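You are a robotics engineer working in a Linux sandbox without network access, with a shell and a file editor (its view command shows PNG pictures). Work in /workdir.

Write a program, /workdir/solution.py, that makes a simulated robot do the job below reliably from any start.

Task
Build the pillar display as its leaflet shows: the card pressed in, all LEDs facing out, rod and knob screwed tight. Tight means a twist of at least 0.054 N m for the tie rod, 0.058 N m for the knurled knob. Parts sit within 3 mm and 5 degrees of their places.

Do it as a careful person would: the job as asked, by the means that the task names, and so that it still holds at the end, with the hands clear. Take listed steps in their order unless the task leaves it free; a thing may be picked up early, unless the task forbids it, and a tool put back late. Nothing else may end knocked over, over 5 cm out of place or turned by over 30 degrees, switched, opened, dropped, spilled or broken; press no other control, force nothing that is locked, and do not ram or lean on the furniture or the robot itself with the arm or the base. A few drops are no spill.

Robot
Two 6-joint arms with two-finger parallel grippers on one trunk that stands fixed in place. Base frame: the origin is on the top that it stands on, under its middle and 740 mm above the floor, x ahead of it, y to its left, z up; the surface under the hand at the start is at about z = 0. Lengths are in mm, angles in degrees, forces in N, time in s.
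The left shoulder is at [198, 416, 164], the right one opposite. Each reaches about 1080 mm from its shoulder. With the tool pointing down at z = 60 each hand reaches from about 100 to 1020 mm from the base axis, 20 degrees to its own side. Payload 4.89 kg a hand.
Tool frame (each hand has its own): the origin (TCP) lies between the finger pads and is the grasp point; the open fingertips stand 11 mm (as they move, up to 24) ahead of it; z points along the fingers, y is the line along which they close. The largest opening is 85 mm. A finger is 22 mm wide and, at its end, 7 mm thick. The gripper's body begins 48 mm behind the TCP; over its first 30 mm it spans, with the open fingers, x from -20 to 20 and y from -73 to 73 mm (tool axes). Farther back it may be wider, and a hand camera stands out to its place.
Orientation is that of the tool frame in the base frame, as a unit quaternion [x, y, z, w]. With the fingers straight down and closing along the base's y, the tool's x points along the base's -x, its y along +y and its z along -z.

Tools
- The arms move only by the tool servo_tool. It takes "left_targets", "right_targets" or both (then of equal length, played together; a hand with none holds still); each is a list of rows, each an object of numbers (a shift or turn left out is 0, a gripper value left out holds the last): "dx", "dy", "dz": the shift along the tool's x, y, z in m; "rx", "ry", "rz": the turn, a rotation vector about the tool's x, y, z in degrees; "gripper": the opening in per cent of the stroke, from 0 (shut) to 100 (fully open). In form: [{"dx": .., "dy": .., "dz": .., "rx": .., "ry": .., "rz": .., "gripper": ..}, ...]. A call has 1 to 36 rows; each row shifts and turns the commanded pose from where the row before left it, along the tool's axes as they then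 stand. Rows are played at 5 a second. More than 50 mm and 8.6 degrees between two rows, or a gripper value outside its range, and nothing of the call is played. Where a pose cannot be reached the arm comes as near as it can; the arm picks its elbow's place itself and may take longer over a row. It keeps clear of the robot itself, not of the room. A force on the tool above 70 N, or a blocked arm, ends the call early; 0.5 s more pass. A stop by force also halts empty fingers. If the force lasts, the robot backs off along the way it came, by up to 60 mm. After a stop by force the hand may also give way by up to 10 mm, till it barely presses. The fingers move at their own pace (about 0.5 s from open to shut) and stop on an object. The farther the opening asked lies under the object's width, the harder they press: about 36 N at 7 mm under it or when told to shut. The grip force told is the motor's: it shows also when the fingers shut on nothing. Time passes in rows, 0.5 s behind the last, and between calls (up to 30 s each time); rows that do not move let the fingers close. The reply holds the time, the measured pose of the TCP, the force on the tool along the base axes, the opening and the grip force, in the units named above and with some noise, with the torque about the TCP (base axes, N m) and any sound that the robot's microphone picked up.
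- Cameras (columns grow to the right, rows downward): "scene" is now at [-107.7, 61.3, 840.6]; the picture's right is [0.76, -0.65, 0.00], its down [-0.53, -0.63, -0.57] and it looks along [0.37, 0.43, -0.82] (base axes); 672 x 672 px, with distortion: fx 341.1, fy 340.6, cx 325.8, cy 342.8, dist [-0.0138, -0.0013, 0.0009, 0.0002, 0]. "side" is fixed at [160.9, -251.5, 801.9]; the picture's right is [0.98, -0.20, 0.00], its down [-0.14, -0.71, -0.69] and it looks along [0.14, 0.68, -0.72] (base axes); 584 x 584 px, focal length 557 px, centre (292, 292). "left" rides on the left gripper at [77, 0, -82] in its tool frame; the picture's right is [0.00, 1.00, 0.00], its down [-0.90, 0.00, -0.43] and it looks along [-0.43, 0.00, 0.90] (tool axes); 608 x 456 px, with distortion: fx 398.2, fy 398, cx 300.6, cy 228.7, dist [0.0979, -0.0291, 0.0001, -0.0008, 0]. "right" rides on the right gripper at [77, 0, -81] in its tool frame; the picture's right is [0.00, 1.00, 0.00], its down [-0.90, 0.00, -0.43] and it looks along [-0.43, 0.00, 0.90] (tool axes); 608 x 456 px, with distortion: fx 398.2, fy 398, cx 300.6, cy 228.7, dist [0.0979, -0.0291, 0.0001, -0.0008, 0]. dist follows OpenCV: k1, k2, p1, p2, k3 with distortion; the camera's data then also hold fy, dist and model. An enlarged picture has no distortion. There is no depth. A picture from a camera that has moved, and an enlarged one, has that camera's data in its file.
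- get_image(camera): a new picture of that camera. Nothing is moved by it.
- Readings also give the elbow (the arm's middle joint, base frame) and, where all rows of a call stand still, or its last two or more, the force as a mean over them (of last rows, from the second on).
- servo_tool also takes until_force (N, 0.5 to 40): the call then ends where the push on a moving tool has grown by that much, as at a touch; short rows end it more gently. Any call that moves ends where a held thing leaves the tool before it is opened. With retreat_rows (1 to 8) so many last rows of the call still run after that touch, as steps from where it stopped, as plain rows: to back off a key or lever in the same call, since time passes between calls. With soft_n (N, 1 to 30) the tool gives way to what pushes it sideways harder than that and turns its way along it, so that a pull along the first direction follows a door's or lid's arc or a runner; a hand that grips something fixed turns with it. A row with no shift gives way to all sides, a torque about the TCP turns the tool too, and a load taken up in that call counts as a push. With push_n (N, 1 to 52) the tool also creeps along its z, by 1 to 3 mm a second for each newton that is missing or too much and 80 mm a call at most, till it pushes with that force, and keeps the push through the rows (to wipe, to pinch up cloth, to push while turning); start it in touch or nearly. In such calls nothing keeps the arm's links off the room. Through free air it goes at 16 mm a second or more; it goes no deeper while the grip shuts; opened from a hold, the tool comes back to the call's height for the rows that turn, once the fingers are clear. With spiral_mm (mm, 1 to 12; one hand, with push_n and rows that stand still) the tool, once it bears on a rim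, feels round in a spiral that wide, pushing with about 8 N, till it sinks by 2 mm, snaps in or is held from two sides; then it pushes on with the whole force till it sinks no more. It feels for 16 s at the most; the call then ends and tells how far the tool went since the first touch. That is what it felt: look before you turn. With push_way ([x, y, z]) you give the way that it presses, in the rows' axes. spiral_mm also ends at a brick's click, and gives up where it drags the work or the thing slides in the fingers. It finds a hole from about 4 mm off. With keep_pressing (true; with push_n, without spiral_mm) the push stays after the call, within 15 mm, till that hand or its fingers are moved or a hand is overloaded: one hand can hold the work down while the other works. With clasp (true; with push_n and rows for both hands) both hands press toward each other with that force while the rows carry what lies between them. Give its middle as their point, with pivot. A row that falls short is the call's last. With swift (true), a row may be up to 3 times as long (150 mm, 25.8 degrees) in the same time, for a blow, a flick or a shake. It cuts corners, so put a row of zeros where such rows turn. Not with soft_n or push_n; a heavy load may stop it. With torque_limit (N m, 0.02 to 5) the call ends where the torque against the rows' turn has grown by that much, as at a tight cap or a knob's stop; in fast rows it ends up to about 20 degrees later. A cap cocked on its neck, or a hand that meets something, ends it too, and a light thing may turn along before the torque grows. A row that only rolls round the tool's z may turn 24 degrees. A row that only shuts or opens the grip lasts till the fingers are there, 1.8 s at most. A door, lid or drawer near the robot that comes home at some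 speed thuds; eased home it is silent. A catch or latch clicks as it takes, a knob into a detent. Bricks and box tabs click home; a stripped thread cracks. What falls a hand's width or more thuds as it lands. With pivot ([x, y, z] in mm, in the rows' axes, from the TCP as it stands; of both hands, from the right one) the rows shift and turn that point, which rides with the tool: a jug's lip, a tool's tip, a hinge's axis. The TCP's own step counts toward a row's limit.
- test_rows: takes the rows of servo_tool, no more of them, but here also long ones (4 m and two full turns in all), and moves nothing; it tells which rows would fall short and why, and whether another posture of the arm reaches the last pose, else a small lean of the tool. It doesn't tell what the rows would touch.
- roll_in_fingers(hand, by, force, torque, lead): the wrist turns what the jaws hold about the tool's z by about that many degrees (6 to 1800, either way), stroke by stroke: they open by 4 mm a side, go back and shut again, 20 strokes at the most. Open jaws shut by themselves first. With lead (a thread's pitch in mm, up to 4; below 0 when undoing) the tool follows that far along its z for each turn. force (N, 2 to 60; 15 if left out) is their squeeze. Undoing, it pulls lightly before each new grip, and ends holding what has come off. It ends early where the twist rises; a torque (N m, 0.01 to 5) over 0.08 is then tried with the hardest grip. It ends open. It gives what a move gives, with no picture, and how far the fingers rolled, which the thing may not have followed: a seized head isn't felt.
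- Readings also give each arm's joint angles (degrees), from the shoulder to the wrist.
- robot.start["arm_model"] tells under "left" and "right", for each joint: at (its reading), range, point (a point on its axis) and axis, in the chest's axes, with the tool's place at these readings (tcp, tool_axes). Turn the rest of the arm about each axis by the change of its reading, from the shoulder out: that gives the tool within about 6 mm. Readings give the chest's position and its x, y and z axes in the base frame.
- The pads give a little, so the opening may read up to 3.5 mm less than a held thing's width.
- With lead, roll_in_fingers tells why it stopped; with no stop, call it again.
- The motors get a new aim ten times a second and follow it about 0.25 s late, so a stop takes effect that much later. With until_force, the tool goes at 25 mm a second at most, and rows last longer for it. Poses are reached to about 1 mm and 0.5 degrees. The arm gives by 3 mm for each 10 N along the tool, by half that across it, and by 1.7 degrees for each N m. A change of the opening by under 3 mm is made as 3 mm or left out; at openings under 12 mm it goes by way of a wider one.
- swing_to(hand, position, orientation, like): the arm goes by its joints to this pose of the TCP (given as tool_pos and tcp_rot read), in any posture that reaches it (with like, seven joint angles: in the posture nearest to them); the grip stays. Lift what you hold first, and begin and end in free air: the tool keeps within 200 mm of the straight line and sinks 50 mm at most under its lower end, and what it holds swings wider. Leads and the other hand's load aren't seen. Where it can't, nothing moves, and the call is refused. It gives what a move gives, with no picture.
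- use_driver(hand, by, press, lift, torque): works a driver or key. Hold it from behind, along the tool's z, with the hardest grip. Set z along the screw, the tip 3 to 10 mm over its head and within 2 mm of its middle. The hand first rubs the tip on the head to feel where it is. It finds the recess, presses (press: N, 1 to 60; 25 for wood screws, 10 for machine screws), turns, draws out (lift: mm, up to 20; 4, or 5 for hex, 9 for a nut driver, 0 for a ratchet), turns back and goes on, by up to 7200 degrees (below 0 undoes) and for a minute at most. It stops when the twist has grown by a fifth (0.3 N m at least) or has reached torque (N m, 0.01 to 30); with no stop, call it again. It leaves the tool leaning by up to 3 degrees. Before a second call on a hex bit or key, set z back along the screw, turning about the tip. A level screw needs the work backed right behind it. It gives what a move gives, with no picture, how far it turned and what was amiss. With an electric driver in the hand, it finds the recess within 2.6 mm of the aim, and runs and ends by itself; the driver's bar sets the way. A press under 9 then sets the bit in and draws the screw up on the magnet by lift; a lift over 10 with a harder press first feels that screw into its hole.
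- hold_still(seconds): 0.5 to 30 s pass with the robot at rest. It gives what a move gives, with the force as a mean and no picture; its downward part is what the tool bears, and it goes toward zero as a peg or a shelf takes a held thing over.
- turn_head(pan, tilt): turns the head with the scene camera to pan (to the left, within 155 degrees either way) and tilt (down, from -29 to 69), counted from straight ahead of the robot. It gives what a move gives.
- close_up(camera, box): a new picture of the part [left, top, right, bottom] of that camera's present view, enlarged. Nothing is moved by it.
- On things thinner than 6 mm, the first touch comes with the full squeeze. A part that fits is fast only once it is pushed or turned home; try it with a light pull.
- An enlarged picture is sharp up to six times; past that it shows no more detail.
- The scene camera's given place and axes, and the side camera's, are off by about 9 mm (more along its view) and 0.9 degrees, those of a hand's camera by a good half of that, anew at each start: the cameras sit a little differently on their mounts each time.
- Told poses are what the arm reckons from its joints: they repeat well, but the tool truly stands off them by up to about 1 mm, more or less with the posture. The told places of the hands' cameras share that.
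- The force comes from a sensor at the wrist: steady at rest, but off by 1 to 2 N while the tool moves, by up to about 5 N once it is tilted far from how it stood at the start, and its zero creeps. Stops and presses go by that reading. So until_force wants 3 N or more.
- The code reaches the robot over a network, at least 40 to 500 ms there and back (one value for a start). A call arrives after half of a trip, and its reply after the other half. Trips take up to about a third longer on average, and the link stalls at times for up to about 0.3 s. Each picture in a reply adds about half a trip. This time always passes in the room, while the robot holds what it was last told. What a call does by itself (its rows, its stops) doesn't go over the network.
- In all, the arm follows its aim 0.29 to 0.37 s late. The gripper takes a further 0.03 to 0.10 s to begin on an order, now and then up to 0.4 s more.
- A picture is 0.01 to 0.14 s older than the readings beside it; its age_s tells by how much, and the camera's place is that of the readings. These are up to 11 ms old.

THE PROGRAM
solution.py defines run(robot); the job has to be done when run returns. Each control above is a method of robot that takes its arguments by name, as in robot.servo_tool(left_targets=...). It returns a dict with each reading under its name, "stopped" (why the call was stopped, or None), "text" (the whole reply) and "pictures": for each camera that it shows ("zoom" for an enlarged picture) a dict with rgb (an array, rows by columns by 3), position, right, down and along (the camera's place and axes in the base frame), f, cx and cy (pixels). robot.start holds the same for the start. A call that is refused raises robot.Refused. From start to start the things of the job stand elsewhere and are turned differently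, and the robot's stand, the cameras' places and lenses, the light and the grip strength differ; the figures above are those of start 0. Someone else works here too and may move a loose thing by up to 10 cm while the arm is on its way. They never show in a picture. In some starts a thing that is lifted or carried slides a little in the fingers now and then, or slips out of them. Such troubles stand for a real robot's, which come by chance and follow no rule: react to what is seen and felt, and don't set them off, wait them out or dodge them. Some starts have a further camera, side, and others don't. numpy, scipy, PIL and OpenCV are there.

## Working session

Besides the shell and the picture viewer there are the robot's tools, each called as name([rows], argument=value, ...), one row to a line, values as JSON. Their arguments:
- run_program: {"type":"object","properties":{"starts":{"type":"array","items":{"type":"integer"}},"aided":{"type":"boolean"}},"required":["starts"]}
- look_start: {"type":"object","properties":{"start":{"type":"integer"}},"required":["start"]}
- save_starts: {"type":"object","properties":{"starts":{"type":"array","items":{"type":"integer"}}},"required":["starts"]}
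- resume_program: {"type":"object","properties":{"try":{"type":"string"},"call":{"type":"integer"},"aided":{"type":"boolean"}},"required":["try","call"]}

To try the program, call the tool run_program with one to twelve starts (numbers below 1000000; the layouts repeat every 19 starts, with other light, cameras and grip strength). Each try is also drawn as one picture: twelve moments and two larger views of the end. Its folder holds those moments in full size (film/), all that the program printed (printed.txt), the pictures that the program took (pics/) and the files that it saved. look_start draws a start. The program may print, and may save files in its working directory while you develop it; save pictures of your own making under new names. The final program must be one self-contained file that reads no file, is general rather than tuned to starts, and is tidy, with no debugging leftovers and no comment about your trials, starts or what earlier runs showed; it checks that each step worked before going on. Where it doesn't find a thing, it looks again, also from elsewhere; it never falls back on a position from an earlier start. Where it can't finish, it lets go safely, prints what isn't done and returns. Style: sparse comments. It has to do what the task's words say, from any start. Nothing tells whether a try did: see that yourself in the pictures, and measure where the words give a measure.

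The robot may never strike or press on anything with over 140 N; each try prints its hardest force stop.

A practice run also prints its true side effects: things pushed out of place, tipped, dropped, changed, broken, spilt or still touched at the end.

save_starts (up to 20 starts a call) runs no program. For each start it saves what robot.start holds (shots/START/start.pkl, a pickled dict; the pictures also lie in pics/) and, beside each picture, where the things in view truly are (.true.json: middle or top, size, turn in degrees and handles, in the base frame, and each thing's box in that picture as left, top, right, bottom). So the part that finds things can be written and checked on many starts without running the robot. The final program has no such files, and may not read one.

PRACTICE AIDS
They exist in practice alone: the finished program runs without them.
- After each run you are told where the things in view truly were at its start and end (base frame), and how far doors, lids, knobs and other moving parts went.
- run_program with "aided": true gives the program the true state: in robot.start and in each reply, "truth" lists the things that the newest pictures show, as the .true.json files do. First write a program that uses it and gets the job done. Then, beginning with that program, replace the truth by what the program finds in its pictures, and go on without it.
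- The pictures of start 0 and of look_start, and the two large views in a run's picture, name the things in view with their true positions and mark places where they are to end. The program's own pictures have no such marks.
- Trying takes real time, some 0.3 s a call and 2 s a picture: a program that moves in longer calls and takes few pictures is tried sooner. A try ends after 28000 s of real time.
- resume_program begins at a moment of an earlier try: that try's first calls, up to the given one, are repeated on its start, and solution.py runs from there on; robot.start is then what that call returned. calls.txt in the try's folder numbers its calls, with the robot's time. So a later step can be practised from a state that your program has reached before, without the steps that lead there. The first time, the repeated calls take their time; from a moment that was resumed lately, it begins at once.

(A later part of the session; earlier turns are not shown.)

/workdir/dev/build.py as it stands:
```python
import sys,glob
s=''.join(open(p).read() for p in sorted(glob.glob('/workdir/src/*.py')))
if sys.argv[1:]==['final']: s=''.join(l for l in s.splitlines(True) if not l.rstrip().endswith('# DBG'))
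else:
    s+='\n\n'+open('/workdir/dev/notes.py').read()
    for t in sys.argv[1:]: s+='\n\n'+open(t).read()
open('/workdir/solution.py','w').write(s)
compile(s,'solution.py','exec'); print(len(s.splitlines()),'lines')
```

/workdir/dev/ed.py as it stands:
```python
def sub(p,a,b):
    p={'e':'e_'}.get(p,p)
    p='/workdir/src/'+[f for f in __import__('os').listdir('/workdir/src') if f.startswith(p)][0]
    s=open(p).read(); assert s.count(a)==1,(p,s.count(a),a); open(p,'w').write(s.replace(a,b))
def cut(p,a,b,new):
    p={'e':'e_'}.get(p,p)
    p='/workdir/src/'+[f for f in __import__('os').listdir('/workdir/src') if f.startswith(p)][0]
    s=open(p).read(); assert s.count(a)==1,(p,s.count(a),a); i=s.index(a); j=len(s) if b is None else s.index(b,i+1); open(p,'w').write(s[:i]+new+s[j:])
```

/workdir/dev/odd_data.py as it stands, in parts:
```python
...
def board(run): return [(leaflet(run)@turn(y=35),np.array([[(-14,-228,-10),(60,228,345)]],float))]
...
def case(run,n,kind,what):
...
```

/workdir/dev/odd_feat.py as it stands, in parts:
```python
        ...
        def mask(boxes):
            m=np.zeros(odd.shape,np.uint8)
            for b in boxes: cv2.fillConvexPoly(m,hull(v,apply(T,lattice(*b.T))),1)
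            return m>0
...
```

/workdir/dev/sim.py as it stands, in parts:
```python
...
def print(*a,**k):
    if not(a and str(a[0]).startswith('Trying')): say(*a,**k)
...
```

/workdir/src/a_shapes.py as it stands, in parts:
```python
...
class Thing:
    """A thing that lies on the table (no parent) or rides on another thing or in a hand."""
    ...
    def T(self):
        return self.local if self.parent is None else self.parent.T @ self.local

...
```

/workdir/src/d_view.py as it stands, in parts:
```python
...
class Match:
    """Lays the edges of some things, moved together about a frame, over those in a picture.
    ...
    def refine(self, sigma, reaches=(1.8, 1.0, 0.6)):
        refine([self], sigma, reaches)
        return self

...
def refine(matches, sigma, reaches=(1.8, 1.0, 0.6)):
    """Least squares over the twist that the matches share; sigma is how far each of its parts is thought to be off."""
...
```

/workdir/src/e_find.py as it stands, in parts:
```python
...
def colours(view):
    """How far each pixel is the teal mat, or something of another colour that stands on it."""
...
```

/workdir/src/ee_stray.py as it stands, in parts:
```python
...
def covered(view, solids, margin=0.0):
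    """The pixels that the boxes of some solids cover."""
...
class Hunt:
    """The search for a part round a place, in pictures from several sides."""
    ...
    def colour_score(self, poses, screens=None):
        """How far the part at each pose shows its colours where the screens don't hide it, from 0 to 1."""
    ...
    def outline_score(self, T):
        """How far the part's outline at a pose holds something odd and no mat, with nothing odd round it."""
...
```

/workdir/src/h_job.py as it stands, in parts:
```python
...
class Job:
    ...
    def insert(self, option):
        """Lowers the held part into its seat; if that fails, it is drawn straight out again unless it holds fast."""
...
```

View /tmp/a.png

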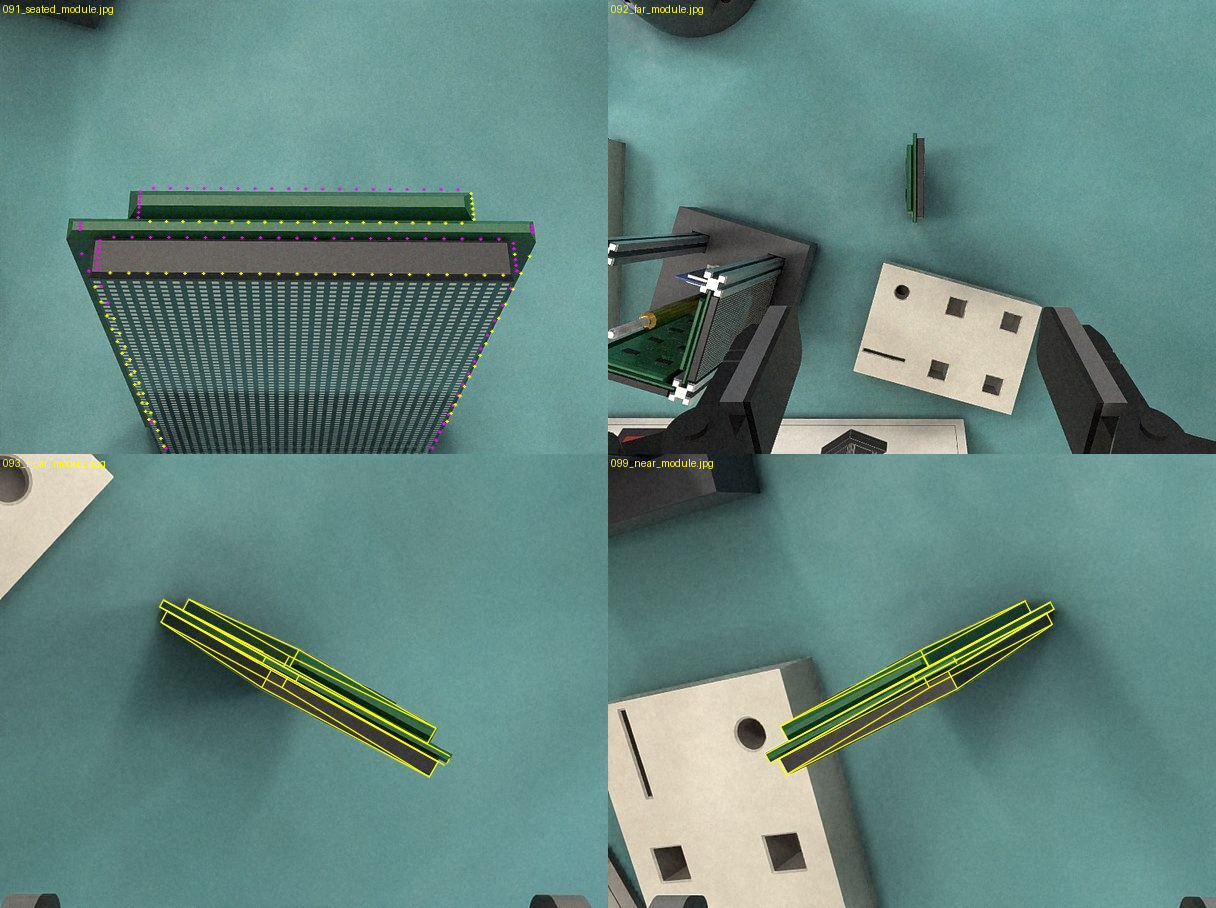

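```bash
cd /workdir; sed -n 1,335p src/ee_stray.py
```

```text
# ---------------------------------------------------------------- finding a part that has fallen

# Long edges by which a part is hooked onto a line in space.
GUIDES = {
    'card': [((20, 0, 7), (20, 0, 59)), ((-20, 0, 59), (20, 0, 59))],
    'rod': [((r, 0, 7), (r, 0, 123)) for r in (3, 7, 12)],
    'post': [((7.5, y, 2), (7.5, y, 139)) for y in (7.5, 2.1)],
    'module': [((x, y, z), (x, y, 120 - z)) for x, y, z in ((29.4, -6.5, 0), (33, 0, 1.3), (24.5, 6.5, 2))]
    + [((-29.4, -6.5, 120), (29.4, -6.5, 120)), ((-24.5, 6.5, 118), (24.5, 6.5, 118))],
    'cap': [((49.5, -49.5, z), (49.5, 49.5, z)) for z in (0, 12)],
}
# Colours on a part: where they are, and on which face along y (0 for any).
MARKS = {
    'card': [('blue', lattice((-16.5, 16.5), (0,), (14, 35, 55)), 0), ('blue', lattice((0,), (0,), (18, 27)), 0),
             ('brass', lattice((-8, 8), (0,), (3.5,)), 0), ('light', lattice((-7, 7), (0,), (43,)), 0)],
    'rod': [('brass', lattice((0,), (0,), range(12, 120, 15)), 0),
            ('grey', lattice((0,), (0,), range(132, 155, 5)), 0)],
    'post': [],
    'module': [('green', lattice((-20, 0, 20), (6.5,), (6, 33, 60, 87, 114)), 1),
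               ('grey', lattice((-24, 0, 24), (-6.5,), (6, 33, 60, 87, 114)), -1)],
    'cap': [('red', lattice((-42, 0, 42), (-42, 42), (6,)), 0)],
    'knob': [],
}
# The things that may show each colour.
WEARERS = {'grey': tuple(SHAPES), 'red': ('cap', 'rod'), 'blue': ('card',), 'green': ('module',),
           'brass': ('card', 'rod')}


def placed(poses, points):
    return np.einsum('nij,kj->nki', poses[:, :3, :3], points) + poses[:, None, :3, 3]


def segments(view):
    """The straight edges in a picture, each as the rays to its two ends."""
    r, g, b = np.log(np.float32(view.rgb) + 15).transpose(2, 0, 1)
    images = (33 * (r + g + b) - 290, 128 + 110 * (r - g), 128 + 110 * (b - g))
    found = [cv2.createLineSegmentDetector().detect(np.clip(image, 0, 255).astype(np.uint8))[0] for image in images]
    uv = np.concatenate([f.reshape(-1, 2, 2) for f in found if f is not None] or [np.zeros((0, 2, 2))])
    return view.rays(uv[norm(uv[:, 1] - uv[:, 0]) > 16])


def frame_on(a, b):
    """A frame midway between two points, with z along them."""
    T, z = shift(*(a + b) / 2), unit(b - a)
    x = unit(np.cross(z, (0.13, 0.57, 0.81)))
    T[:3, :3] = np.c_[x, np.cross(z, x), z]
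    return T


def hooked(kind, line):
    """Poses of a part that lay one of its long edges along the line."""
    rolls, poses = np.array([turn(z=a) for a in range(0, 360, 5 if kind in ('card', 'module', 'cap') else 20)]), []
    for guide in np.array(GUIDES[kind], float):
        spare = (norm(guide[1] - guide[0]) - norm(line[1] - line[0])) / 2
        for ends, along in itertools.product((line, line[::-1]), (0,) if spare < 3 else (-spare, spare)):
            poses += [frame_on(*ends) @ shift(z=along) @ rolls @ inv(frame_on(*guide))] if spare > -6 else []
    return np.concatenate(poses or [np.zeros((0, 4, 4))])


def covered(view, solids, margin=0.0):
    """The pixels that the boxes of some solids cover."""
    mask = np.zeros(view.rgb.shape[:2], np.uint8)
    for T, boxes in solids:
        for b in boxes + [[-margin], [margin]]:
            uv = np.clip(view.project(apply(T, lattice(*b.T))), -9000, 9000)
            cv2.fillConvexPoly(mask, cv2.convexHull(uv.astype(np.int32)), 1)
    return mask > 0


def oddness(view, things, screens):
    """How far each pixel has a colour that neither the mat nor anything known in that direction has."""
    odd = sum(colours(view)[colour] * ~covered(view, [t.solid for t in things if t.kind in kinds], 3)
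              for colour, kinds in WEARERS.items())
    rows, columns = (np.linspace(6, n - 8, n // 8) for n in odd.shape)
    rays, eye = view.rays(lattice(rows, columns, (0,))[:, 1::-1]), view.T[:3, 3]
    clear = view.visible(eye - rays * eye[2] / np.minimum(rays[:, 2:], -0.1), screens).reshape(len(rows), -1)
    return np.minimum(odd, 1) * cv2.resize(cv2.erode(np.float32(clear), np.ones((3, 3))), odd.shape[::-1])


def odd_dark(view, things):
    """How dark each pixel is, leaving out what is known to be dark."""
    dark = colours(view)['dark']
    known = np.zeros(dark.shape, bool)
    for thing in sorted(things, key=lambda t: t.corners()[:, 2].max()):
        known[covered(view, [(thing.T, thing.shape.bounds[None])])] = thing.kind in ('base', 'module', 'post')
    return dark * ~known


def without_leds(view, point):
    """The view with the bright dots of a module near the point wiped out."""
    size = 2 * round(0.9 * view.f / norm(view.T[:3, 3] - point)) + 1
    rgb = cv2.morphologyEx(view.rgb, cv2.MORPH_OPEN, np.ones((size, size)))
    return View(rgb, view.f, view.centre, view.told, view.arm, view.screens, view.balls)


def hole_shows(views, T):
    """Above 0 if the knob's end at the origin of T shows the black of its thread, below 0 if it is seen to be plain."""
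    points, total = apply(T, [(0, 0, 0)] + [a for a, _ in circle(7.5, 0)]), 0.0
    for view in views:
        facing = unit(view.T[:3, 3] - T[:3, 3]) @ -T[:3, 2]
        if facing > 0.1 and view.visible(points, []).all():
            middle, *ring = np.log(view.colour(points).mean(1))
            total += facing * np.clip(np.median(ring) - middle - 0.25, -0.25, 0.25)
    return total


def thread_shows(views, T, screens):
    """How plainly the long thread of the rod at pose T stands out from what is on both sides of it."""
    points, total = apply(T, lattice((0,), (0,), range(135, 155, 2))), 0.0
    for view in views:
        aside = 5.5 * unit(np.cross(T[:3, 2], points[0] - view.T[:3, 3]))
        middle, left, right = (np.log(view.colour(points + side * aside)) for side in (0, 1, -1))
        contrast = np.minimum(norm(middle - left), norm(middle - right))
        total += (np.minimum(contrast, 0.3) * view.visible(points, screens)).mean()
    return total


class Hunt:
    """The search for a part round a place, in pictures from several sides."""

    def __init__(self, views, part, place, things, screens):
        self.part, self.kind, self.shape, self.place, self.things = part, part.kind, part.shape, place, things
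        self.views = [without_leds(view, (*place, 10)) for view in views] if part.kind == 'module' else views
        self.odd = [odd_dark(v, things) if part.kind == 'knob' else oddness(v, things, screens) for v in self.views]
        self.screens = [(t.T, t.shape.screens) for t in things]

    def distances(self, points):
        return np.min([box_distances(points, *t.solid) for t in self.things], 0)

    def edge_strength(self, points, tangents, blur):
        """How clearly edges through the points show, on the whole, in the views that take them in."""
        total = count = 0
        for view in self.views:
            uv = view.project(points)
            normals = unit(view.project(points + tangents) - uv)[..., ::-1] * (-1, 1)
            total, count = total + view.strength(uv, normals, blur) * view.inside(uv), count + view.inside(uv)
        return (total / (count + 0.5)).mean(-1)

    def lines(self):
        """Straight edges in space, each from a pair of pictures, that are short enough to be the part's."""
        rays, lines, longest = [segments(view) for view in self.views], [], np.ptp(self.shape.bounds, axis=0).max()
        for i, j in itertools.combinations(range(len(rays)), 2):
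            a, b = self.views[i].T[:3, 3], self.views[j].T[:3, 3]
            planes = [unit(np.cross(rays[k][:, 0], rays[k][:, 1])) for k in (i, j)]
            p, q = np.nonzero(np.abs(planes[0] @ planes[1].T) < 0.98)
            ends = np.concatenate([
                eye + r * (((other - eye) @ n.T)[:, None] / (np.einsum('nkj,nj->nk', r, n) + 1e-12))[..., None]
                for eye, other, r, n in ((a, b, rays[i][p], planes[1][q]), (b, a, rays[j][q], planes[0][p]))], 1)
            along = np.einsum('nkj,nj->nk', ends, unit(ends[:, 1] - ends[:, 0]))
            shared = np.minimum(along[:, 1], along[:, 2:].max(1)) - np.maximum(along[:, 0], along[:, 2:].min(1))
            ends, length = np.take_along_axis(ends, along.argsort(1)[:, [0, 3], None], 1), np.ptp(along, axis=1)
            lines.append(ends[(shared > 0.5 * length) & (length > 25) & (length < longest + 8)
                              & (ends[..., 2].min(1) > -5) & (ends[..., 2].max(1) < 230)
                              & (norm(ends.mean(1)[:, :2] - self.place) < 330)])
        return np.concatenate(lines)

    def odd_lines(self, count=50):
        """The clearest lines that belong to none of the things."""
        lines, chosen = self.lines(), []
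        if not len(lines):
            return []
        points = lines[:, :1] + np.linspace(0.05, 0.95, 10)[:, None] * (lines[:, 1:] - lines[:, :1])
        score = self.edge_strength(points, unit(lines[:, 1:] - lines[:, :1]), 1.25)
        score *= np.sqrt(norm(lines[:, 1] - lines[:, 0])) * (self.distances(points) > 1.5).mean(1) ** 2
        for view, odd in zip(self.views, self.odd):
            own = np.max([colours(view)[mark[0]] for mark in MARKS[self.kind]] or [odd * 0 + 1], 0) * (0.6 + 0.4 * odd)
            uv, own = view.project(points), cv2.dilate(own, np.ones((7, 7)))
            score *= 0.5 + 0.5 * np.where(view.inside(uv), view.sample(own, uv), 0.6).mean(1)
        while len(chosen) < count and score.any():
            chosen.append(lines[score.argmax()])
            score[np.minimum(norm(lines - chosen[-1]).max(1), norm(lines - chosen[-1][::-1]).max(1)) < 4] = 0
        return chosen

    def knob_outline(self, poses, margin):
        """For each pose, how well the knob's outline parts dark from what is not, from 0 to 1."""
        radius, half = 13.6, 8.5
        axis, middle = poses[:, None, :3, 2], placed(poses, [(0, 0, half)])
        angles, total, count = np.radians(np.arange(0, 360, 20)), 0, 0
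        for view, dark in zip(self.views, self.odd):
            out = unit(np.cross(unit(middle - view.T[:3, 3]), np.c_[np.cos(angles), np.sin(angles)] @ view.T[:3, :2].T))
            along = (out * axis).sum(-1, keepdims=True)
            rim = middle + half * np.tanh(4 * along) * axis + radius * unit(out - along * axis)
            inner, outer, core = (view.sample(dark, view.project(points))
                                  for points in (rim - margin * out, rim + margin * out, (rim + middle) / 2))
            seen = view.visible(middle[:, 0], self.screens)
            total, count = total + seen * np.maximum(inner - outer, 0).mean(1) * core.mean(1), count + seen
        return total / (count + 0.5)

    def knob_poses(self, count=5):
        """Likely poses of the knob, standing or lying, on the table and on top of the things."""
        def poses_at(spots, yaws):
            ways = [np.eye(4)] + [flat(0, 0, a, 13.6) @ turn(y=90) @ shift(z=-8.5) for a in yaws]
            poses = np.repeat(np.array(ways)[None], len(spots), 0)
            poses[..., :3, 3] += spots[:, None]
            return poses.reshape(-1, 4, 4)
        spots = lattice(*[np.arange(c - 300, c + 300, 4) for c in self.place], (0,))
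        for thing in self.things:
            for low, high in thing.shape.boxes:
                over = (np.abs(apply(inv(thing.T), spots) - (low + high) / 2) < (high - low) / 2)[:, :2].all(1)
                spots = np.r_[spots, spots[over] * (1, 1, 0) * (spots[over, 2:] == 0) + (thing.T[2, 3] + high[2]) * UP]
        dark = sum(view.sample(odd, view.project(spots + 10 * UP)) for view, odd in zip(self.views, self.odd))
        spots, found = spots[dark > 1.3], []
        if len(spots):
            score = self.knob_outline(poses_at(spots, (0, 60, 120)), 3.5).reshape(len(spots), -1).max(1)
            while len(found) < count and score.any():
                spot = spots[score.argmax()]
                poses = poses_at(spot + lattice(range(-5, 6), range(-5, 6), (0,)), range(0, 180, 15))
                found.append(poses[self.knob_outline(poses, 1.5).argmax()])
                score[norm(spots - spot) < 12] = 0
        return found

    def colour_score(self, poses, screens=None):
        """How far the part at each pose shows its colours where the screens don't hide it, from 0 to 1."""
        total, count = np.full(len(poses), 0.5 if MARKS[self.kind] else 1), np.ones(len(poses))
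        for view, (colour, points, face) in itertools.product(self.views, MARKS[self.kind]):
            points = placed(poses, points)
            uv = view.project(points)
            facing = face * (unit(view.T[:3, 3] - poses[:, :3, 3]) * poses[:, :3, 1]).sum(1) >= 0.3 * abs(face)
            seen = view.inside(uv) & facing[:, None]
            if screens:
                seen &= view.visible(points.reshape(-1, 3), screens).reshape(seen.shape)
            total, count = total + (view.sample(colours(view)[colour], uv) * seen).sum(1), count + seen.sum(1)
        return total / count

    def outline_score(self, T):
        """How far the part's outline at a pose holds something odd and no mat, with nothing odd round it."""
        sums = np.zeros((2, 3))
        for view, odd in zip(self.views, self.odd):
            band = covered(view, [(T, self.shape.boxes)], 5) & ~covered(view, [(T, self.shape.boxes)], 1.5)
            found = [(mask.sum() + 20, odd[mask].sum(), colours(view)['mat'][mask].sum())
                     for mask in (covered(view, [(T, self.shape.screens)]), band)]
            sums += np.array(found) * (norm(view.T[:3, 3] - T[:3, 3]) / view.f) ** 2
        (within, mat), (around, _) = sums[:, 1:] / sums[:, :1]
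        mirrors = self.kind == 'post'
        filled = 0.5 + 0.5 * ramp(within, 0.02, 0.1 if mirrors else 0.2)
        return filled * ((1 - around) * (1 if mirrors else 1 - mat)) ** 1.5

    def resting(self, poses):
        """Which poses are borne by the table or a thing, and sunk into neither."""
        low, high = self.shape.bounds
        good = placed(poses, np.concatenate([lattice(*b.T) for b in self.shape.screens]))[..., 2].min(1) > -5
        core = placed(poses[good], lattice((0,), (0,), np.linspace(0.3, 0.7, 3) * high[2]))
        skin = placed(poses[good], lattice(*np.linspace(low, high, 3).T))
        good[good] = (self.distances(core).max(1) > 0) & (np.minimum(self.distances(skin), skin[..., 2]).min(1) < 7)
        return good

    def likely_poses(self, count=24):
        """Poses that lay the part's edges along odd lines, the likeliest first."""
        poses = np.concatenate([hooked(self.kind, line) for line in self.odd_lines()] + [np.zeros((0, 4, 4))])
        poses, chosen = poses[self.resting(poses)], []
        if not len(poses):
            return []
        score = self.colour_score(poses)
        poses, score = poses[score >= 0.6 * score.max()], score[score >= 0.6 * score.max()]
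        edges = [(a, b, round(norm(b - a) / 14 + 0.3)) for a, b in self.shape.edges]
        spots = np.array([(a + (b - a) * (k + 0.5) / n, unit(b - a)) for a, b, n in edges for k in range(n)])
        if len(spots):
            score *= np.concatenate([
                self.edge_strength(placed(some, spots[:, 0]), placed(some, spots[:, 1]) - some[:, None, :3, 3], 1.5)
                for some in np.array_split(poses, len(poses) // 2000 + 1)])
        back = self.shape.bounds[1, 1] * (self.kind == 'module')
        marks = placed(poses, lattice((0,), (back,), (0, self.shape.height)))
        while len(chosen) < count and score.any():
            chosen.append(poses[score.argmax()])
            score[norm(marks - marks[score.argmax()]).max(1) < 6] = 0
        return chosen

    def fitted(self, T, sigma, stages):
        """Fits the part near pose T to all the views; gives how well it shows, from 0 to 1, and the pose."""
        ghost = Thing(self.kind, T)
        for reaches in stages:
            middle = ghost.T @ shift(z=self.shape.height / 2)
            frame = middle if sigma[2] else shift(*middle[:3, 3])
            matches = [Match(view, [ghost], frame, self.things) for view in self.views]
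            refine(matches, sigma, reaches)
            ghost.local = max(matches, key=lambda m: len(m.points)).change @ ghost.T
        T, support = ghost.T, sum(m.fits.sum() for m in matches) / (sum(len(m.fits) for m in matches) + 30)
        if self.kind == 'rod':
            T = max((T, T @ shift(z=130.1) @ turn(y=180)), key=lambda way: thread_shows(self.views, way, self.screens))
        if self.kind == 'knob':
            score = 0.85 * self.knob_outline(T[None], 1.5)[0] + 0.3 * support
            T = max((T, T @ end_for_end(ghost)), key=lambda way: hole_shows(self.views, way))
        else:
            score = support * (0.4 + 0.6 * self.colour_score(T[None], self.screens)[0]) * self.outline_score(T)
        return score * self.resting(T[None])[0], T

    def settle(self, T, rough=True):
        """The best fit near pose T; a part that seems to lie nearly flat on the table most likely lies quite flat."""
        stages = ((4, 3, 2), (1.8, 1.0, 0.6))
        if self.kind == 'knob':
            return self.fitted(T, (1, 1, 1, 1, 1, 0), stages[1:])
        score, T = self.fitted(T, (4, 4, 4, 4, 4, 0 if self.shape.rounds else 8), stages[not rough:])
        laid = laid_flat(self.part, T)
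        if misfit(Thing(self.kind, T), laid) < 6:
            flat_score, laid = self.fitted(laid, (3, 3, 0, 0, 0, 3), stages[not rough:])
            if flat_score > 0.8 * score:
                return max(score, flat_score), laid
        return score, T

    def candidates(self, seeds):
        """The poses in which the views may show the part, as (score, pose), the best first."""
        poses = list(seeds) + (self.knob_poses() if self.kind == 'knob' else self.likely_poses())
        return sorted(map(self.settle, poses), key=lambda f: -f[0])


def steps_explained(match, module, grid):
    """For each twist, how well the corners of a module seen edge-on account for the steps along its three layers."""
    view, score = match.view, 0
    rows = np.arange(3, len(view.rgb) - 3, 0.5)
    for (low, high), weight in zip(module.shape.boxes, (0.2, 0.1, 0.1)):
        def corners(depth, twists):
            points = lattice((low[0], high[0]), (low[1] + depth * (high - low)[1],), (high[2], low[2]))
            return np.array([match.pixels(x + match.x, apply(inv(match.frame) @ module.T, points)) for x in twists])
        at = corners(0.5, np.r_[grid, np.zeros((1, 6))])[..., 1]
        first, last = at.min(1, keepdims=True), at.max(1, keepdims=True)
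        shown = (at == first) | (at == last) | (True, False, True, False)
        lines = [corners(depth, [0])[0][shown[-1]] for depth in (0.3, 0.5, 0.7)]
        uv = np.array([np.c_[np.interp(rows, *line[line[:, 1].argsort()].T[::-1]), rows] for line in lines])
        colour = np.log(view.sample(view.smooth, uv).mean(0) + 15)
        step = np.pad(ramp(norm(colour[8:] - colour[:-8]), 0.1, 0.6), 4)
        near = np.interp(at, rows, cv2.dilate(step[None], np.ones((1, 21)))[0], 0, 0)
        plain = (rows > first) & (rows < last) & ((np.abs(rows - at[..., None]) > 12) | ~shown[..., None]).all(1)
        score += weight * ((near * shown).sum(1) - 1.3 * (plain * step).max(1))
    return score[:-1]


def pad_frame(arm):
    """An upright frame between the pads, with y along the line on which they close."""
    frame = arm.T @ shift(z=PAD)
    frame[:3, 0] = unit(np.cross(frame[:3, 1], UP))
    frame[:3, 2] = np.cross(frame[:3, 0], frame[:3, 1])
    return frame
```

```bash
cd /workdir; sed -n 1,60p dev/hunt_test.py; cat dev/notes.py | head -80
```

```text
import sys; sys.path.insert(0,'/workdir/dev')
from odd_data import *
import lib; cv2.setNumThreads(1)
kinds=sys.argv[1].split(','); opts=dict(a.split('=') for a in sys.argv[2:])
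prev={}; part_,parts=map(int,opts.get('part','0/1').split('/')); I=[c for c in index() if c[2] in kinds]
if 'only' in opts: I=[c for c in I if f'{c[0][-2:]}_{c[1]}' in opts['only'].split(',')]
runs=sorted({c[0] for c in I})[part_::parts]
for c in I:
    if c[0] not in runs: continue
    views,th,tr,cc,seeds=case(*c); kind=c[2]; part=Thing(kind,np.eye(4)); t0=time.time()
    if len(views)<2: continue
    if c[3]=='near': seeds=[T for s,T in prev.get(c[0],[]) if norm(apply(T,part.shape.bounds.mean(0))[:2]-cc)<70][:6]
    R=Hunt(views,part,cc,th,board(c[0])).candidates(seeds); H=[]
    if c[3]=='far': prev[c[0]]=R
    for s,T in R:
        mid=apply(T,part.shape.bounds.mean(0)); d=dt=99
        if tr:
            t=min(tr,key=lambda t:norm(t['centre']-mid)); tilt=math.degrees(math.acos(np.clip(T[2,2],-1,1))); d=norm(t['centre']-mid)
            dt=min(abs(tilt-t['tilt']),abs(180-tilt-t['tilt'])); z=apply(T,lattice(*part.shape.bounds.T))[:,2]
            if kind in('module','card','cap'): dt=max(dt,np.abs(np.array([z.min(),z.max()])-t['foot_top_z']).max()/1.5)
        H.append((s,d,dt))
    f=lambda L:'-' if not L else '%.2f d%.1f a%.1f'%L[0]
    g=[h for h in H if h[1]<3.5 and h[2]<4.5]; w=[h for h in H if h[1]>7 or h[2]>10]
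    print(c[0][1:3],c[0][-2:],c[1],kind,c[3],[t['tilt'] for t in tr],'|',f(g),'|',f(w),'| top',f(H) if H and not(g and g[0]==H[0]) else '',f'{time.time()-t0:.0f}s',flush=True)
import pickle,time,os
np.set_printoptions(precision=2,suppress=True,linewidth=200)
NOTES={'n':0,'job':None,'log':None}
def start_notes(job):
    NOTES['job']=job; NOTES['log']=open('log.txt','w'); NOTES['trace']=open('trace.txt','w'); NOTES['t0']=time.time(); os.makedirs('dbg',exist_ok=True)
def note(*a,match=None,view=None,more=None,pose=None,extra=None):
    job=NOTES['job']; a=list(a)
    if job is None: return
    if match is not None or view is not None:
        NOTES['n']+=1; name=f"dbg/{NOTES['n']:03d}_{a[0]}_{a[1]}"; v=view or match.view
        im=np.clip(v.rgb*1.5,0,255).astype(np.uint8)
        if match is not None:
            for p,f in zip(match.pixels(match.x),match.fits): cv2.circle(im,tuple((p*16).astype(int)),16,(255,255,0) if f else (255,0,255),-1,cv2.LINE_AA,4)
            a+=[f'n={len(match.points)} s={match.support():.2f}',match.x]
        a+=[f"#{NOTES['n']}"]
        if pose is not None:
            g=Thing(a[1],pose)
            for p,q in v.project(apply(pose,edges_of(g,v.T[:3,3]))): cv2.line(im,tuple((p*16).astype(int)),tuple((q*16).astype(int)),(255,255,0),1,cv2.LINE_AA,4)
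        cv2.imwrite(name+'.jpg',im[...,::-1],[cv2.IMWRITE_JPEG_QUALITY,88])
        th=job.world.things
        pickle.dump(dict(rgb=v.rgb.astype(np.uint8),f=v.f,centre=v.centre,told=v.told,eye=None if v.arm is None else v.arm.eye,screens=v.screens,balls=v.balls,ends=job.sight.ends,
            things=[(t.kind,t.T,th.index(t.parent) if t.parent in th else ('arm' if t.parent else None)) for t in th],
            chosen=[] if match is None else [th.index(t) for t in match.things if t in th],frame=None if match is None else match.frame,truth=NOTES.get('truth'),extra=extra or NOTES.get('extra'),pose=pose,more=[dict(rgb=w.rgb.astype(np.uint8),f=w.f,centre=w.centre,T=w.T,screens=w.screens,balls=w.balls) for w in more or []]),open(name+'.pkl','wb'))
    print(f"{job.rig.reply['time_s']:.0f}",*a,file=NOTES['log'],flush=True)
def trace(rig,arm,rows,options):
    if NOTES['job'] is None: return
    r=rig.reply
    print(r['time_s'],arm.name[0],len(rows),options,arm.T[:3,3],arm.opening,r[arm.name+'_wrist_force'],(r['stopped'] or '')[:110],r.get('heard',''),{k:v for k,v in r.items() if k not in rig.robot.start and k not in ('heard','stopped','truth') and 'mean' not in k} or '',file=NOTES['trace'],flush=True)
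def errs(arm,goal,n):
    if NOTES['job'] is None: return
    f=lambda A,B:np.r_[A[:3,3]-B[:3,3],Rotation.from_matrix(A[:3,:3]@B[:3,:3].T).as_rotvec(degrees=True)].round(3).tolist()
    print(repr((arm.name,n,f(goal,arm.aim),f(arm.T,goal),arm.config(arm.T).round(3).tolist())),file=open('errs.txt','a'))

TRUE={'card':'player card','rod':'tie rod','post':'corner post','module':'narrow led module','cap':'pillar cap','knob':'knurled knob','base':'pillar base','holder':'post holder','rack':'module holder'}
class Spy:
    def __init__(self,robot): self.r=robot
    def __getattr__(self,k):
        f=getattr(self.r,k)
        if k!='close_up': return f
        def g(**a):
            r=f(**a); NOTES['truth']=r.get('truth'); return r
        return g
def truth(part,T=None):
    if T is not None: part=Thing(part.kind,T)
    t=NOTES.get('truth')
    if not t: return ''
    if isinstance(t,dict): t=t.get('things',[])
    mid=apply(part.T,part.shape.bounds.mean(0))
    c=[(np.array(x['centre'])-mid,x) for x in t if x['name']==TRUE[part.kind]]
    if not c: return 'TRUE none'
    d,x=min(c,key=lambda e:norm(e[0]))
    return f"TRUE {np.round(d@part.T[:3,:3],1)} tilt {x.get('tilt')}"
```

```bash
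cd /workdir; export OMP_NUM_THREADS=1 OPENBLAS_NUM_THREADS=1; python3 dev/build.py >/dev/null; cat dev/odd_data.py | head -50; grep -n "def colours" -A22 src/*.py | cut -d- -f3-
```

```text
import sys,glob,re; sys.path.insert(0,'/workdir/dev')
from lib import *
TRUE={'card':'player card','rod':'tie rod','post':'corner post','module':'narrow led module','cap':'pillar cap','knob':'knurled knob'}
def leaflet(run):
    l=[l for l in open(f'/workdir/runs/{run}/log.txt') if ' leaflet [' in l][-1]
    x,y,a=map(float,re.search(r'\[(.*)\]',l).group(1).split()); return flat(x,y,a+90)@shift(-97)
def board(run): return [(leaflet(run)@turn(y=35),np.array([[(-14,-228,-10),(60,228,345)]],float))]
def lost(kind,th,ds):
    tr={}
    for D in ds:
        t=D['truth'] or []; t=t.get('things',[]) if isinstance(t,dict) else t
        for x in t:
            if x['name']==TRUE[kind] and all(norm(np.array(x['centre'])-apply(q.T,q.shape.bounds.mean(0)))>9 for q in th if q.kind==kind): tr[tuple(x['centre'])]=x
    return list(tr.values())
def index():
    out=[]
    for d in sorted(glob.glob('/workdir/runs/0[34]*')):
        run=d.split('/')[-1]; k=0
        if not glob.glob(d+'/log.txt'): continue
        for l in open(d+'/log.txt'):
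            w=l.split()
            if w[1]=='drop' and w[3]=='3': out.append((run,int(w[-1][1:]),w[2],'drop'))
            if w[1] in('far','near') and w[2]!='knob' and w[-1][0]=='#':
                k+=1
                if k<=26: out.append((run,int(w[-1][1:]),w[2],w[1]))
    return out
def case(run,n,kind,what):
    if what=='drop':
        S=[shot(run,k) for k in range(n-3,n+1)]; th=S[-1][1]; D=S[-1][3]
        return [s[0] for s in S],th,lost(kind,th,[s[3] for s in S]),D['extra']['fell'][:2,3],[D['extra']['home']]
    v,th,ch,D=shot(run,n); views=[View(m['rgb'],m['f'],m['centre'],m['T'],None,m['screens'],m['balls']) for m in D['more']]
    l=[l for l in open(f'/workdir/runs/{run}/log.txt') if l.rstrip().endswith(f'#{n}')][0]
    if what=='far': c=np.array(re.search(r'\[([^\]]*)\]',l).group(1).split(),float)
    else:
        T=views[0].T; r=np.array([(*(np.array([304,228])-views[0].centre)/views[0].f,1)])[0]@T[:3,:3].T; c=(T[:3,3]+r*(20-T[2,3])/r[2])[:2]
    return views,th,lost(kind,th,[D]),c,[] if D['pose'] is None else [D['pose']]
if __name__=='__main__':
    I=index(); import collections; print(len(I),collections.Counter((k,w) for _,_,k,w in I))
src/e_find.py:18:def colours(view):
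    """How far each pixel is the teal mat, or something of another colour that stands on it."""
    r, g, b = np.log(cv2.GaussianBlur(np.float32(view.rgb), (0, 0), 0.9) + 4).transpose(2, 0, 1)
    warm, blue = r - g, b - g
    teal = (warm < -0.22) & (np.abs(blue + 0.03) < 0.13)
    warm, blue = (c - (np.median(c[teal]) if teal.mean() > 0.02 else d) for c, d in ((warm, -0.35), (blue, 0)))
    mat = (1 - ramp(warm, 0.1, 0.24)) * (1 - ramp(np.abs(blue), 0.09, 0.18)) * ramp(warm, -0.5, -0.3)
    sums = cv2.resize(np.dstack([mat * g, mat]), None, fx=0.125, fy=0.125, interpolation=cv2.INTER_AREA)
    sums = cv2.resize(cv2.GaussianBlur(sums, (0, 0), 5) + 1e-3 * sums.mean((0, 1)), g.shape[::-1])
    bright = g - sums[..., 0] / (sums[..., 1] + 1e-9)
    red = ramp(warm, 0.65, 0.95)
    grey = (1 - mat) * (1 - red) * ramp(warm, 0, 0.15)
    found = {'mat': mat, 'red': red, 'dark': grey * ramp(bright, 0, -0.25), 'light': grey * ramp(bright, -0.3, -0.05),
             'blue': ramp(blue, 0.12, 0.3), 'green': ramp(blue, -0.1, -0.25) * ramp(warm, 0.4, 0.25),
             'brass': ramp(blue, -0.3, -0.5) * ramp(warm, 0.25, 0.4)}
    found['grey'] = grey * (1 - found['green']) * (1 - found['blue']) * (1 - found['brass'])
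    return {name: np.float32(image) for name, image in found.items()}


class Plan:
    """A picture redrawn as seen from above, true for what lies at height z."""

    def __init__(self, view, z, region, cell=CELL):
```

```bash
cd /workdir; export OMP_NUM_THREADS=1 OPENBLAS_NUM_THREADS=1; cat > /tmp/t1.py <<'E'
import sys; sys.path.insert(0,'/workdir/dev')
from odd_data import *
for n in (93,99,88):
    views,th,tr,c,seeds=case('051_start113',n,'module','near')
    part=Thing('module',np.eye(4)); H=Hunt(views,part,c,th,board('051_start113')); T=seeds[0]
    g=Thing('module',T); ms=[Match(v,[g],T,th) for v in H.views]; refine(ms,(0.1,)*6,(1.0,0.6))
    print(n,[(len(m.fits),int(m.fits.sum())) for m in ms],H.colour_score(T[None],H.screens),H.outline_score(T))
    sums=np.zeros((2,3))
    for view,odd in zip(H.views,H.odd):
        band = covered(view, [(T, H.shape.boxes)], 5) & ~covered(view, [(T, H.shape.boxes)], 1.5)
        found = [(mask.sum() + 20, odd[mask].sum(), colours(view)['mat'][mask].sum()) for mask in (covered(view, [(T, H.shape.screens)]), band)]
        print(np.round(np.array(found)[:,1:]/np.array(found)[:,:1],2).tolist())
    if n==93:
        cv2.imwrite('/tmp/a.png',np.vstack([np.hstack([np.clip(v.rgb*1.5,0,255).astype(np.uint8)[...,::-1] for v in H.views]),np.hstack([np.dstack([colours(v)['mat'],colours(v)['green'],colours(v)['grey']])*255 for v in H.views])]).astype(np.uint8)[::,::])
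E
python3 /tmp/t1.py
```

```text
93 [(203, 100), (172, 66), (186, 130)] [0.5] 0.5792908536382494
[[0.84, 0.12], [0.0, 1.0]]
[[0.31, 0.65], [0.0, 0.95]]
[[0.9, 0.05], [0.0, 0.97]]
99 [(212, 118), (170, 90), (172, 87)] [0.5] 0.555709155213875
[[0.7, 0.17], [0.0, 0.68]]
[[0.92, 0.04], [0.0, 1.0]]
[[0.3, 0.67], [0.0, 1.0]]
88 [(155, 94), (186, 119), (186, 130)] [0.99] 0.9731141877109467
[[0.97, 0.02], [0.0, 1.0]]
[[0.98, 0.02], [0.0, 1.0]]
[[0.98, 0.01], [0.0, 1.0]]
```

View /tmp/a.png

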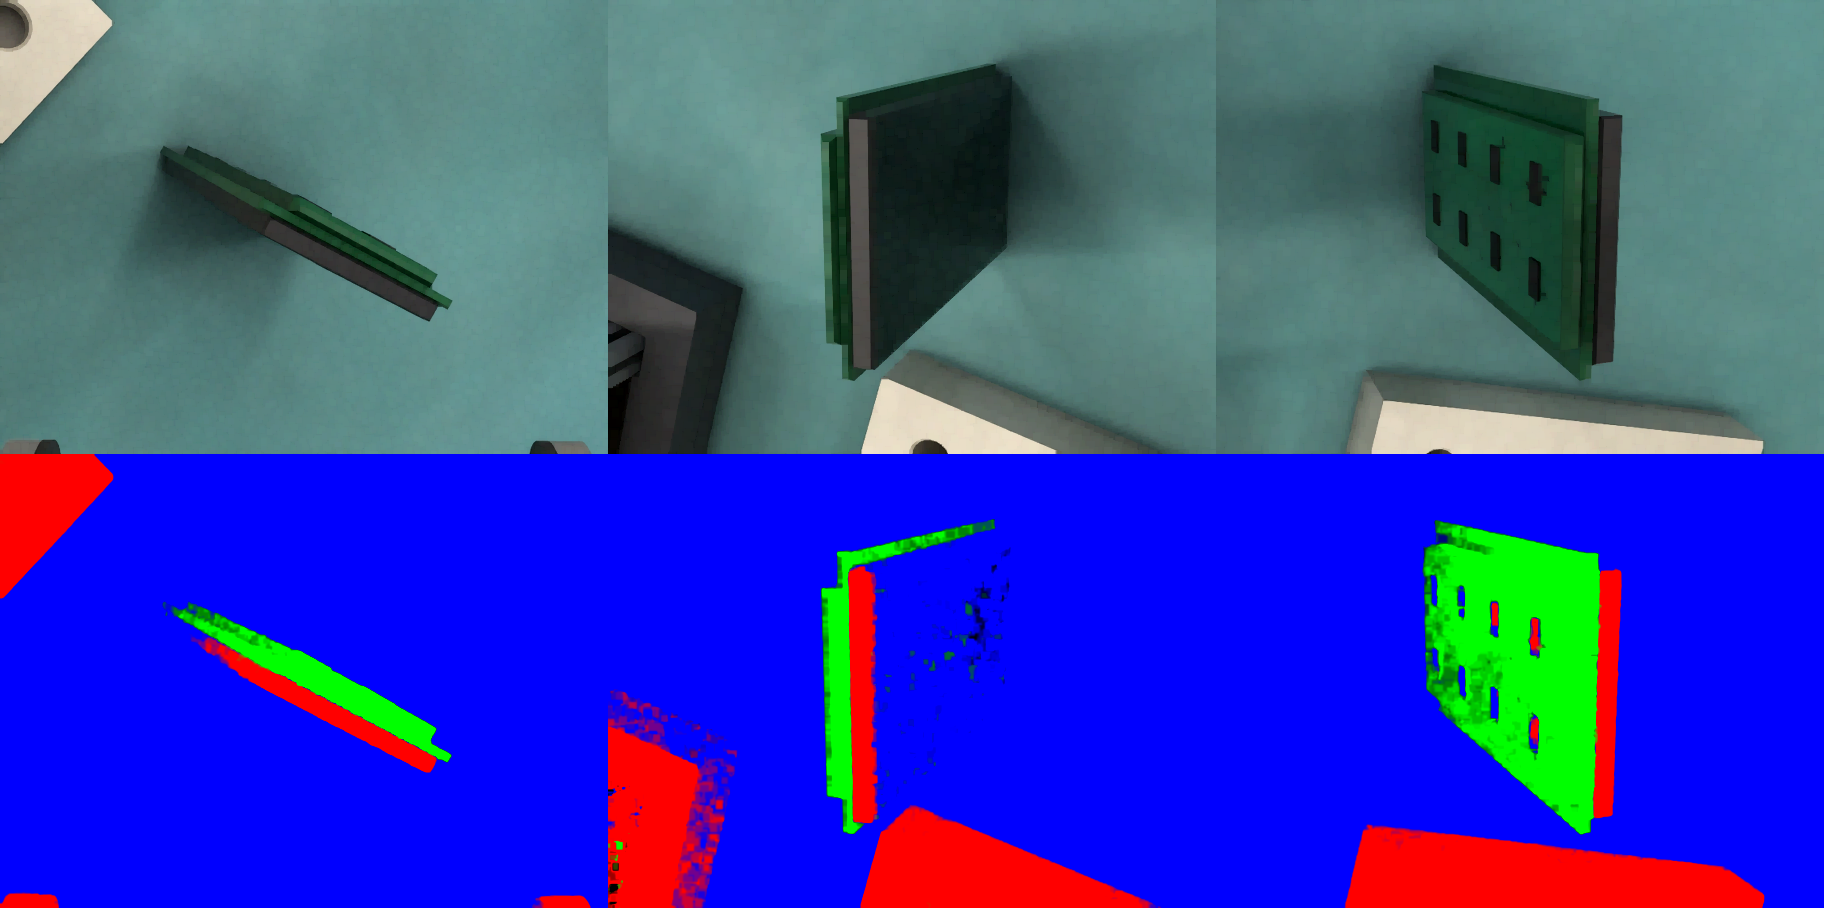

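```bash
cd /workdir; export OMP_NUM_THREADS=1 OPENBLAS_NUM_THREADS=1; (timeout 270 python3 dev/hunt_test.py module part=0/2 > /tmp/h0a.txt &  timeout 270 python3 dev/hunt_test.py module part=1/2 > /tmp/h1a.txt; wait); python3 - <<'E'
import sys; sys.path.insert(0,'dev')
from ed import *
sub('ee',"""        mirrors = self.kind == 'post'
""","""        mirrors = self.kind == 'post' or self.kind == 'module' and abs(T[2, 2]) > 0.95
""")
E
python3 dev/build.py; (timeout 270 python3 dev/hunt_test.py module part=0/2 > /tmp/h0b.txt &  timeout 270 python3 dev/hunt_test.py module part=1/2 > /tmp/h1b.txt; wait); wc -l /tmp/h?[ab].txt; for k in 0 1; do diff <(sed 's/ [0-9]*s$//' /tmp/h${k}a.txt) <(sed 's/ [0-9]*s$//' /tmp/h${k}b.txt); done
```

```text
2847 lines
  20 /tmp/h0a.txt
  18 /tmp/h0b.txt
  20 /tmp/h1a.txt
  18 /tmp/h1b.txt
  76 total
4c4
< 34 51 76 module drop [0] | - | 0.39 d8.0 a1.4 | top 0.47 d4.0 a1.7
---
> 34 51 76 module drop [0] | - | 0.46 d9.0 a3.5 | top 0.54 d4.0 a1.7
7,10c7,10
< 35 44 101 module far [0] | 0.59 d0.7 a0.7 | 0.41 d14.9 a10.0 | top 
< 35 44 102 module near [0] | 0.43 d0.7 a0.1 | 0.27 d8.5 a5.8 | top 
< 38 74 87 module far [0] | 0.62 d0.7 a0.6 | 0.41 d14.7 a9.9 | top 
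< 38 74 88 module near [0] | 0.43 d0.6 a0.2 | 0.26 d14.7 a9.9 | top 
---
> 35 44 101 module far [0] | 0.62 d0.7 a0.7 | 0.47 d14.9 a10.0 | top 
> 35 44 102 module near [0] | 0.45 d0.7 a0.1 | 0.33 d15.4 a10.4 | top 
> 38 74 87 module far [0] | 0.66 d0.7 a0.6 | 0.49 d14.7 a9.9 | top 
> 38 74 88 module near [0] | 0.47 d0.6 a0.2 | 0.35 d16.7 a11.2 | top 
19,20d18
< 43 78 99 module far [90] | 0.66 d1.4 a0.0 | 0.38 d9.1 a11.1 | top 
< 43 78 100 module near [90] | 0.52 d0.9 a0.0 | 0.26 d8.9 a11.6 | top 
6,9c6,9
< 35 48 67 module far [0] | 0.50 d1.1 a0.5 | 0.43 d15.1 a14.2 | top 
< 35 48 68 module near [0] | 0.46 d1.2 a0.4 | 0.33 d14.3 a13.3 | top 
< 35 48 89 module far [0] | 0.46 d1.4 a0.9 | 0.17 d8.5 a3.6 | top 
< 35 48 90 module near [0] | 0.23 d1.2 a0.2 | 0.18 d147.5 a89.6 | top 
---
> 35 48 67 module far [0] | 0.55 d1.1 a0.5 | 0.48 d15.1 a14.2 | top 
> 35 48 68 module near [0] | 0.52 d1.2 a0.4 | 0.34 d14.3 a13.3 | top 
> 35 48 89 module far [0] | 0.58 d1.4 a0.9 | 0.25 d8.5 a3.6 | top 
> 35 48 90 module near [0] | 0.35 d1.2 a0.2 | 0.18 d147.5 a89.6 | top 
14c14
< 43 71 103 module far [90, 0] | 0.32 d0.8 a0.6 | 0.34 d7.8 a13.7 | top 0.34 d7.8 a13.7
---
> 43 71 103 module far [90, 0] | 0.41 d0.8 a0.6 | 0.34 d7.8 a13.7 | top 
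17,20c17,18
< 43 71 112 module near [90, 0] | 0.15 d3.4 a2.4 | 0.21 d9.3 a5.9 | top 0.24 d5.5 a2.6
< 43 71 114 module far [90, 0] | 0.29 d1.3 a1.4 | 0.31 d10.8 a7.5 | top 0.33 d6.3 a6.1
< 43 71 115 module near [90, 0] | 0.24 d2.2 a4.2 | 0.27 d9.0 a6.1 | top 0.32 d4.2 a3.8
< 43 71 125 module far [90, 0] | 0.55 d1.4 a0.9 | 0.34 d13.3 a16.3 | top 
---
> 43 71 112 module near [90, 0] | 0.16 d3.4 a2.4 | 0.23 d9.3 a5.9 | top 0.25 d5.5 a2.6
> 43 71 114 module far [90, 0] | 0.30 d1.3 a1.4 | 0.34 d10.8 a7.5 | top 0.34 d6.3 a6.1
```

```bash
cd /workdir; python3 dev/build.py; python3 -c "import solution"
```

```text
2847 lines
```

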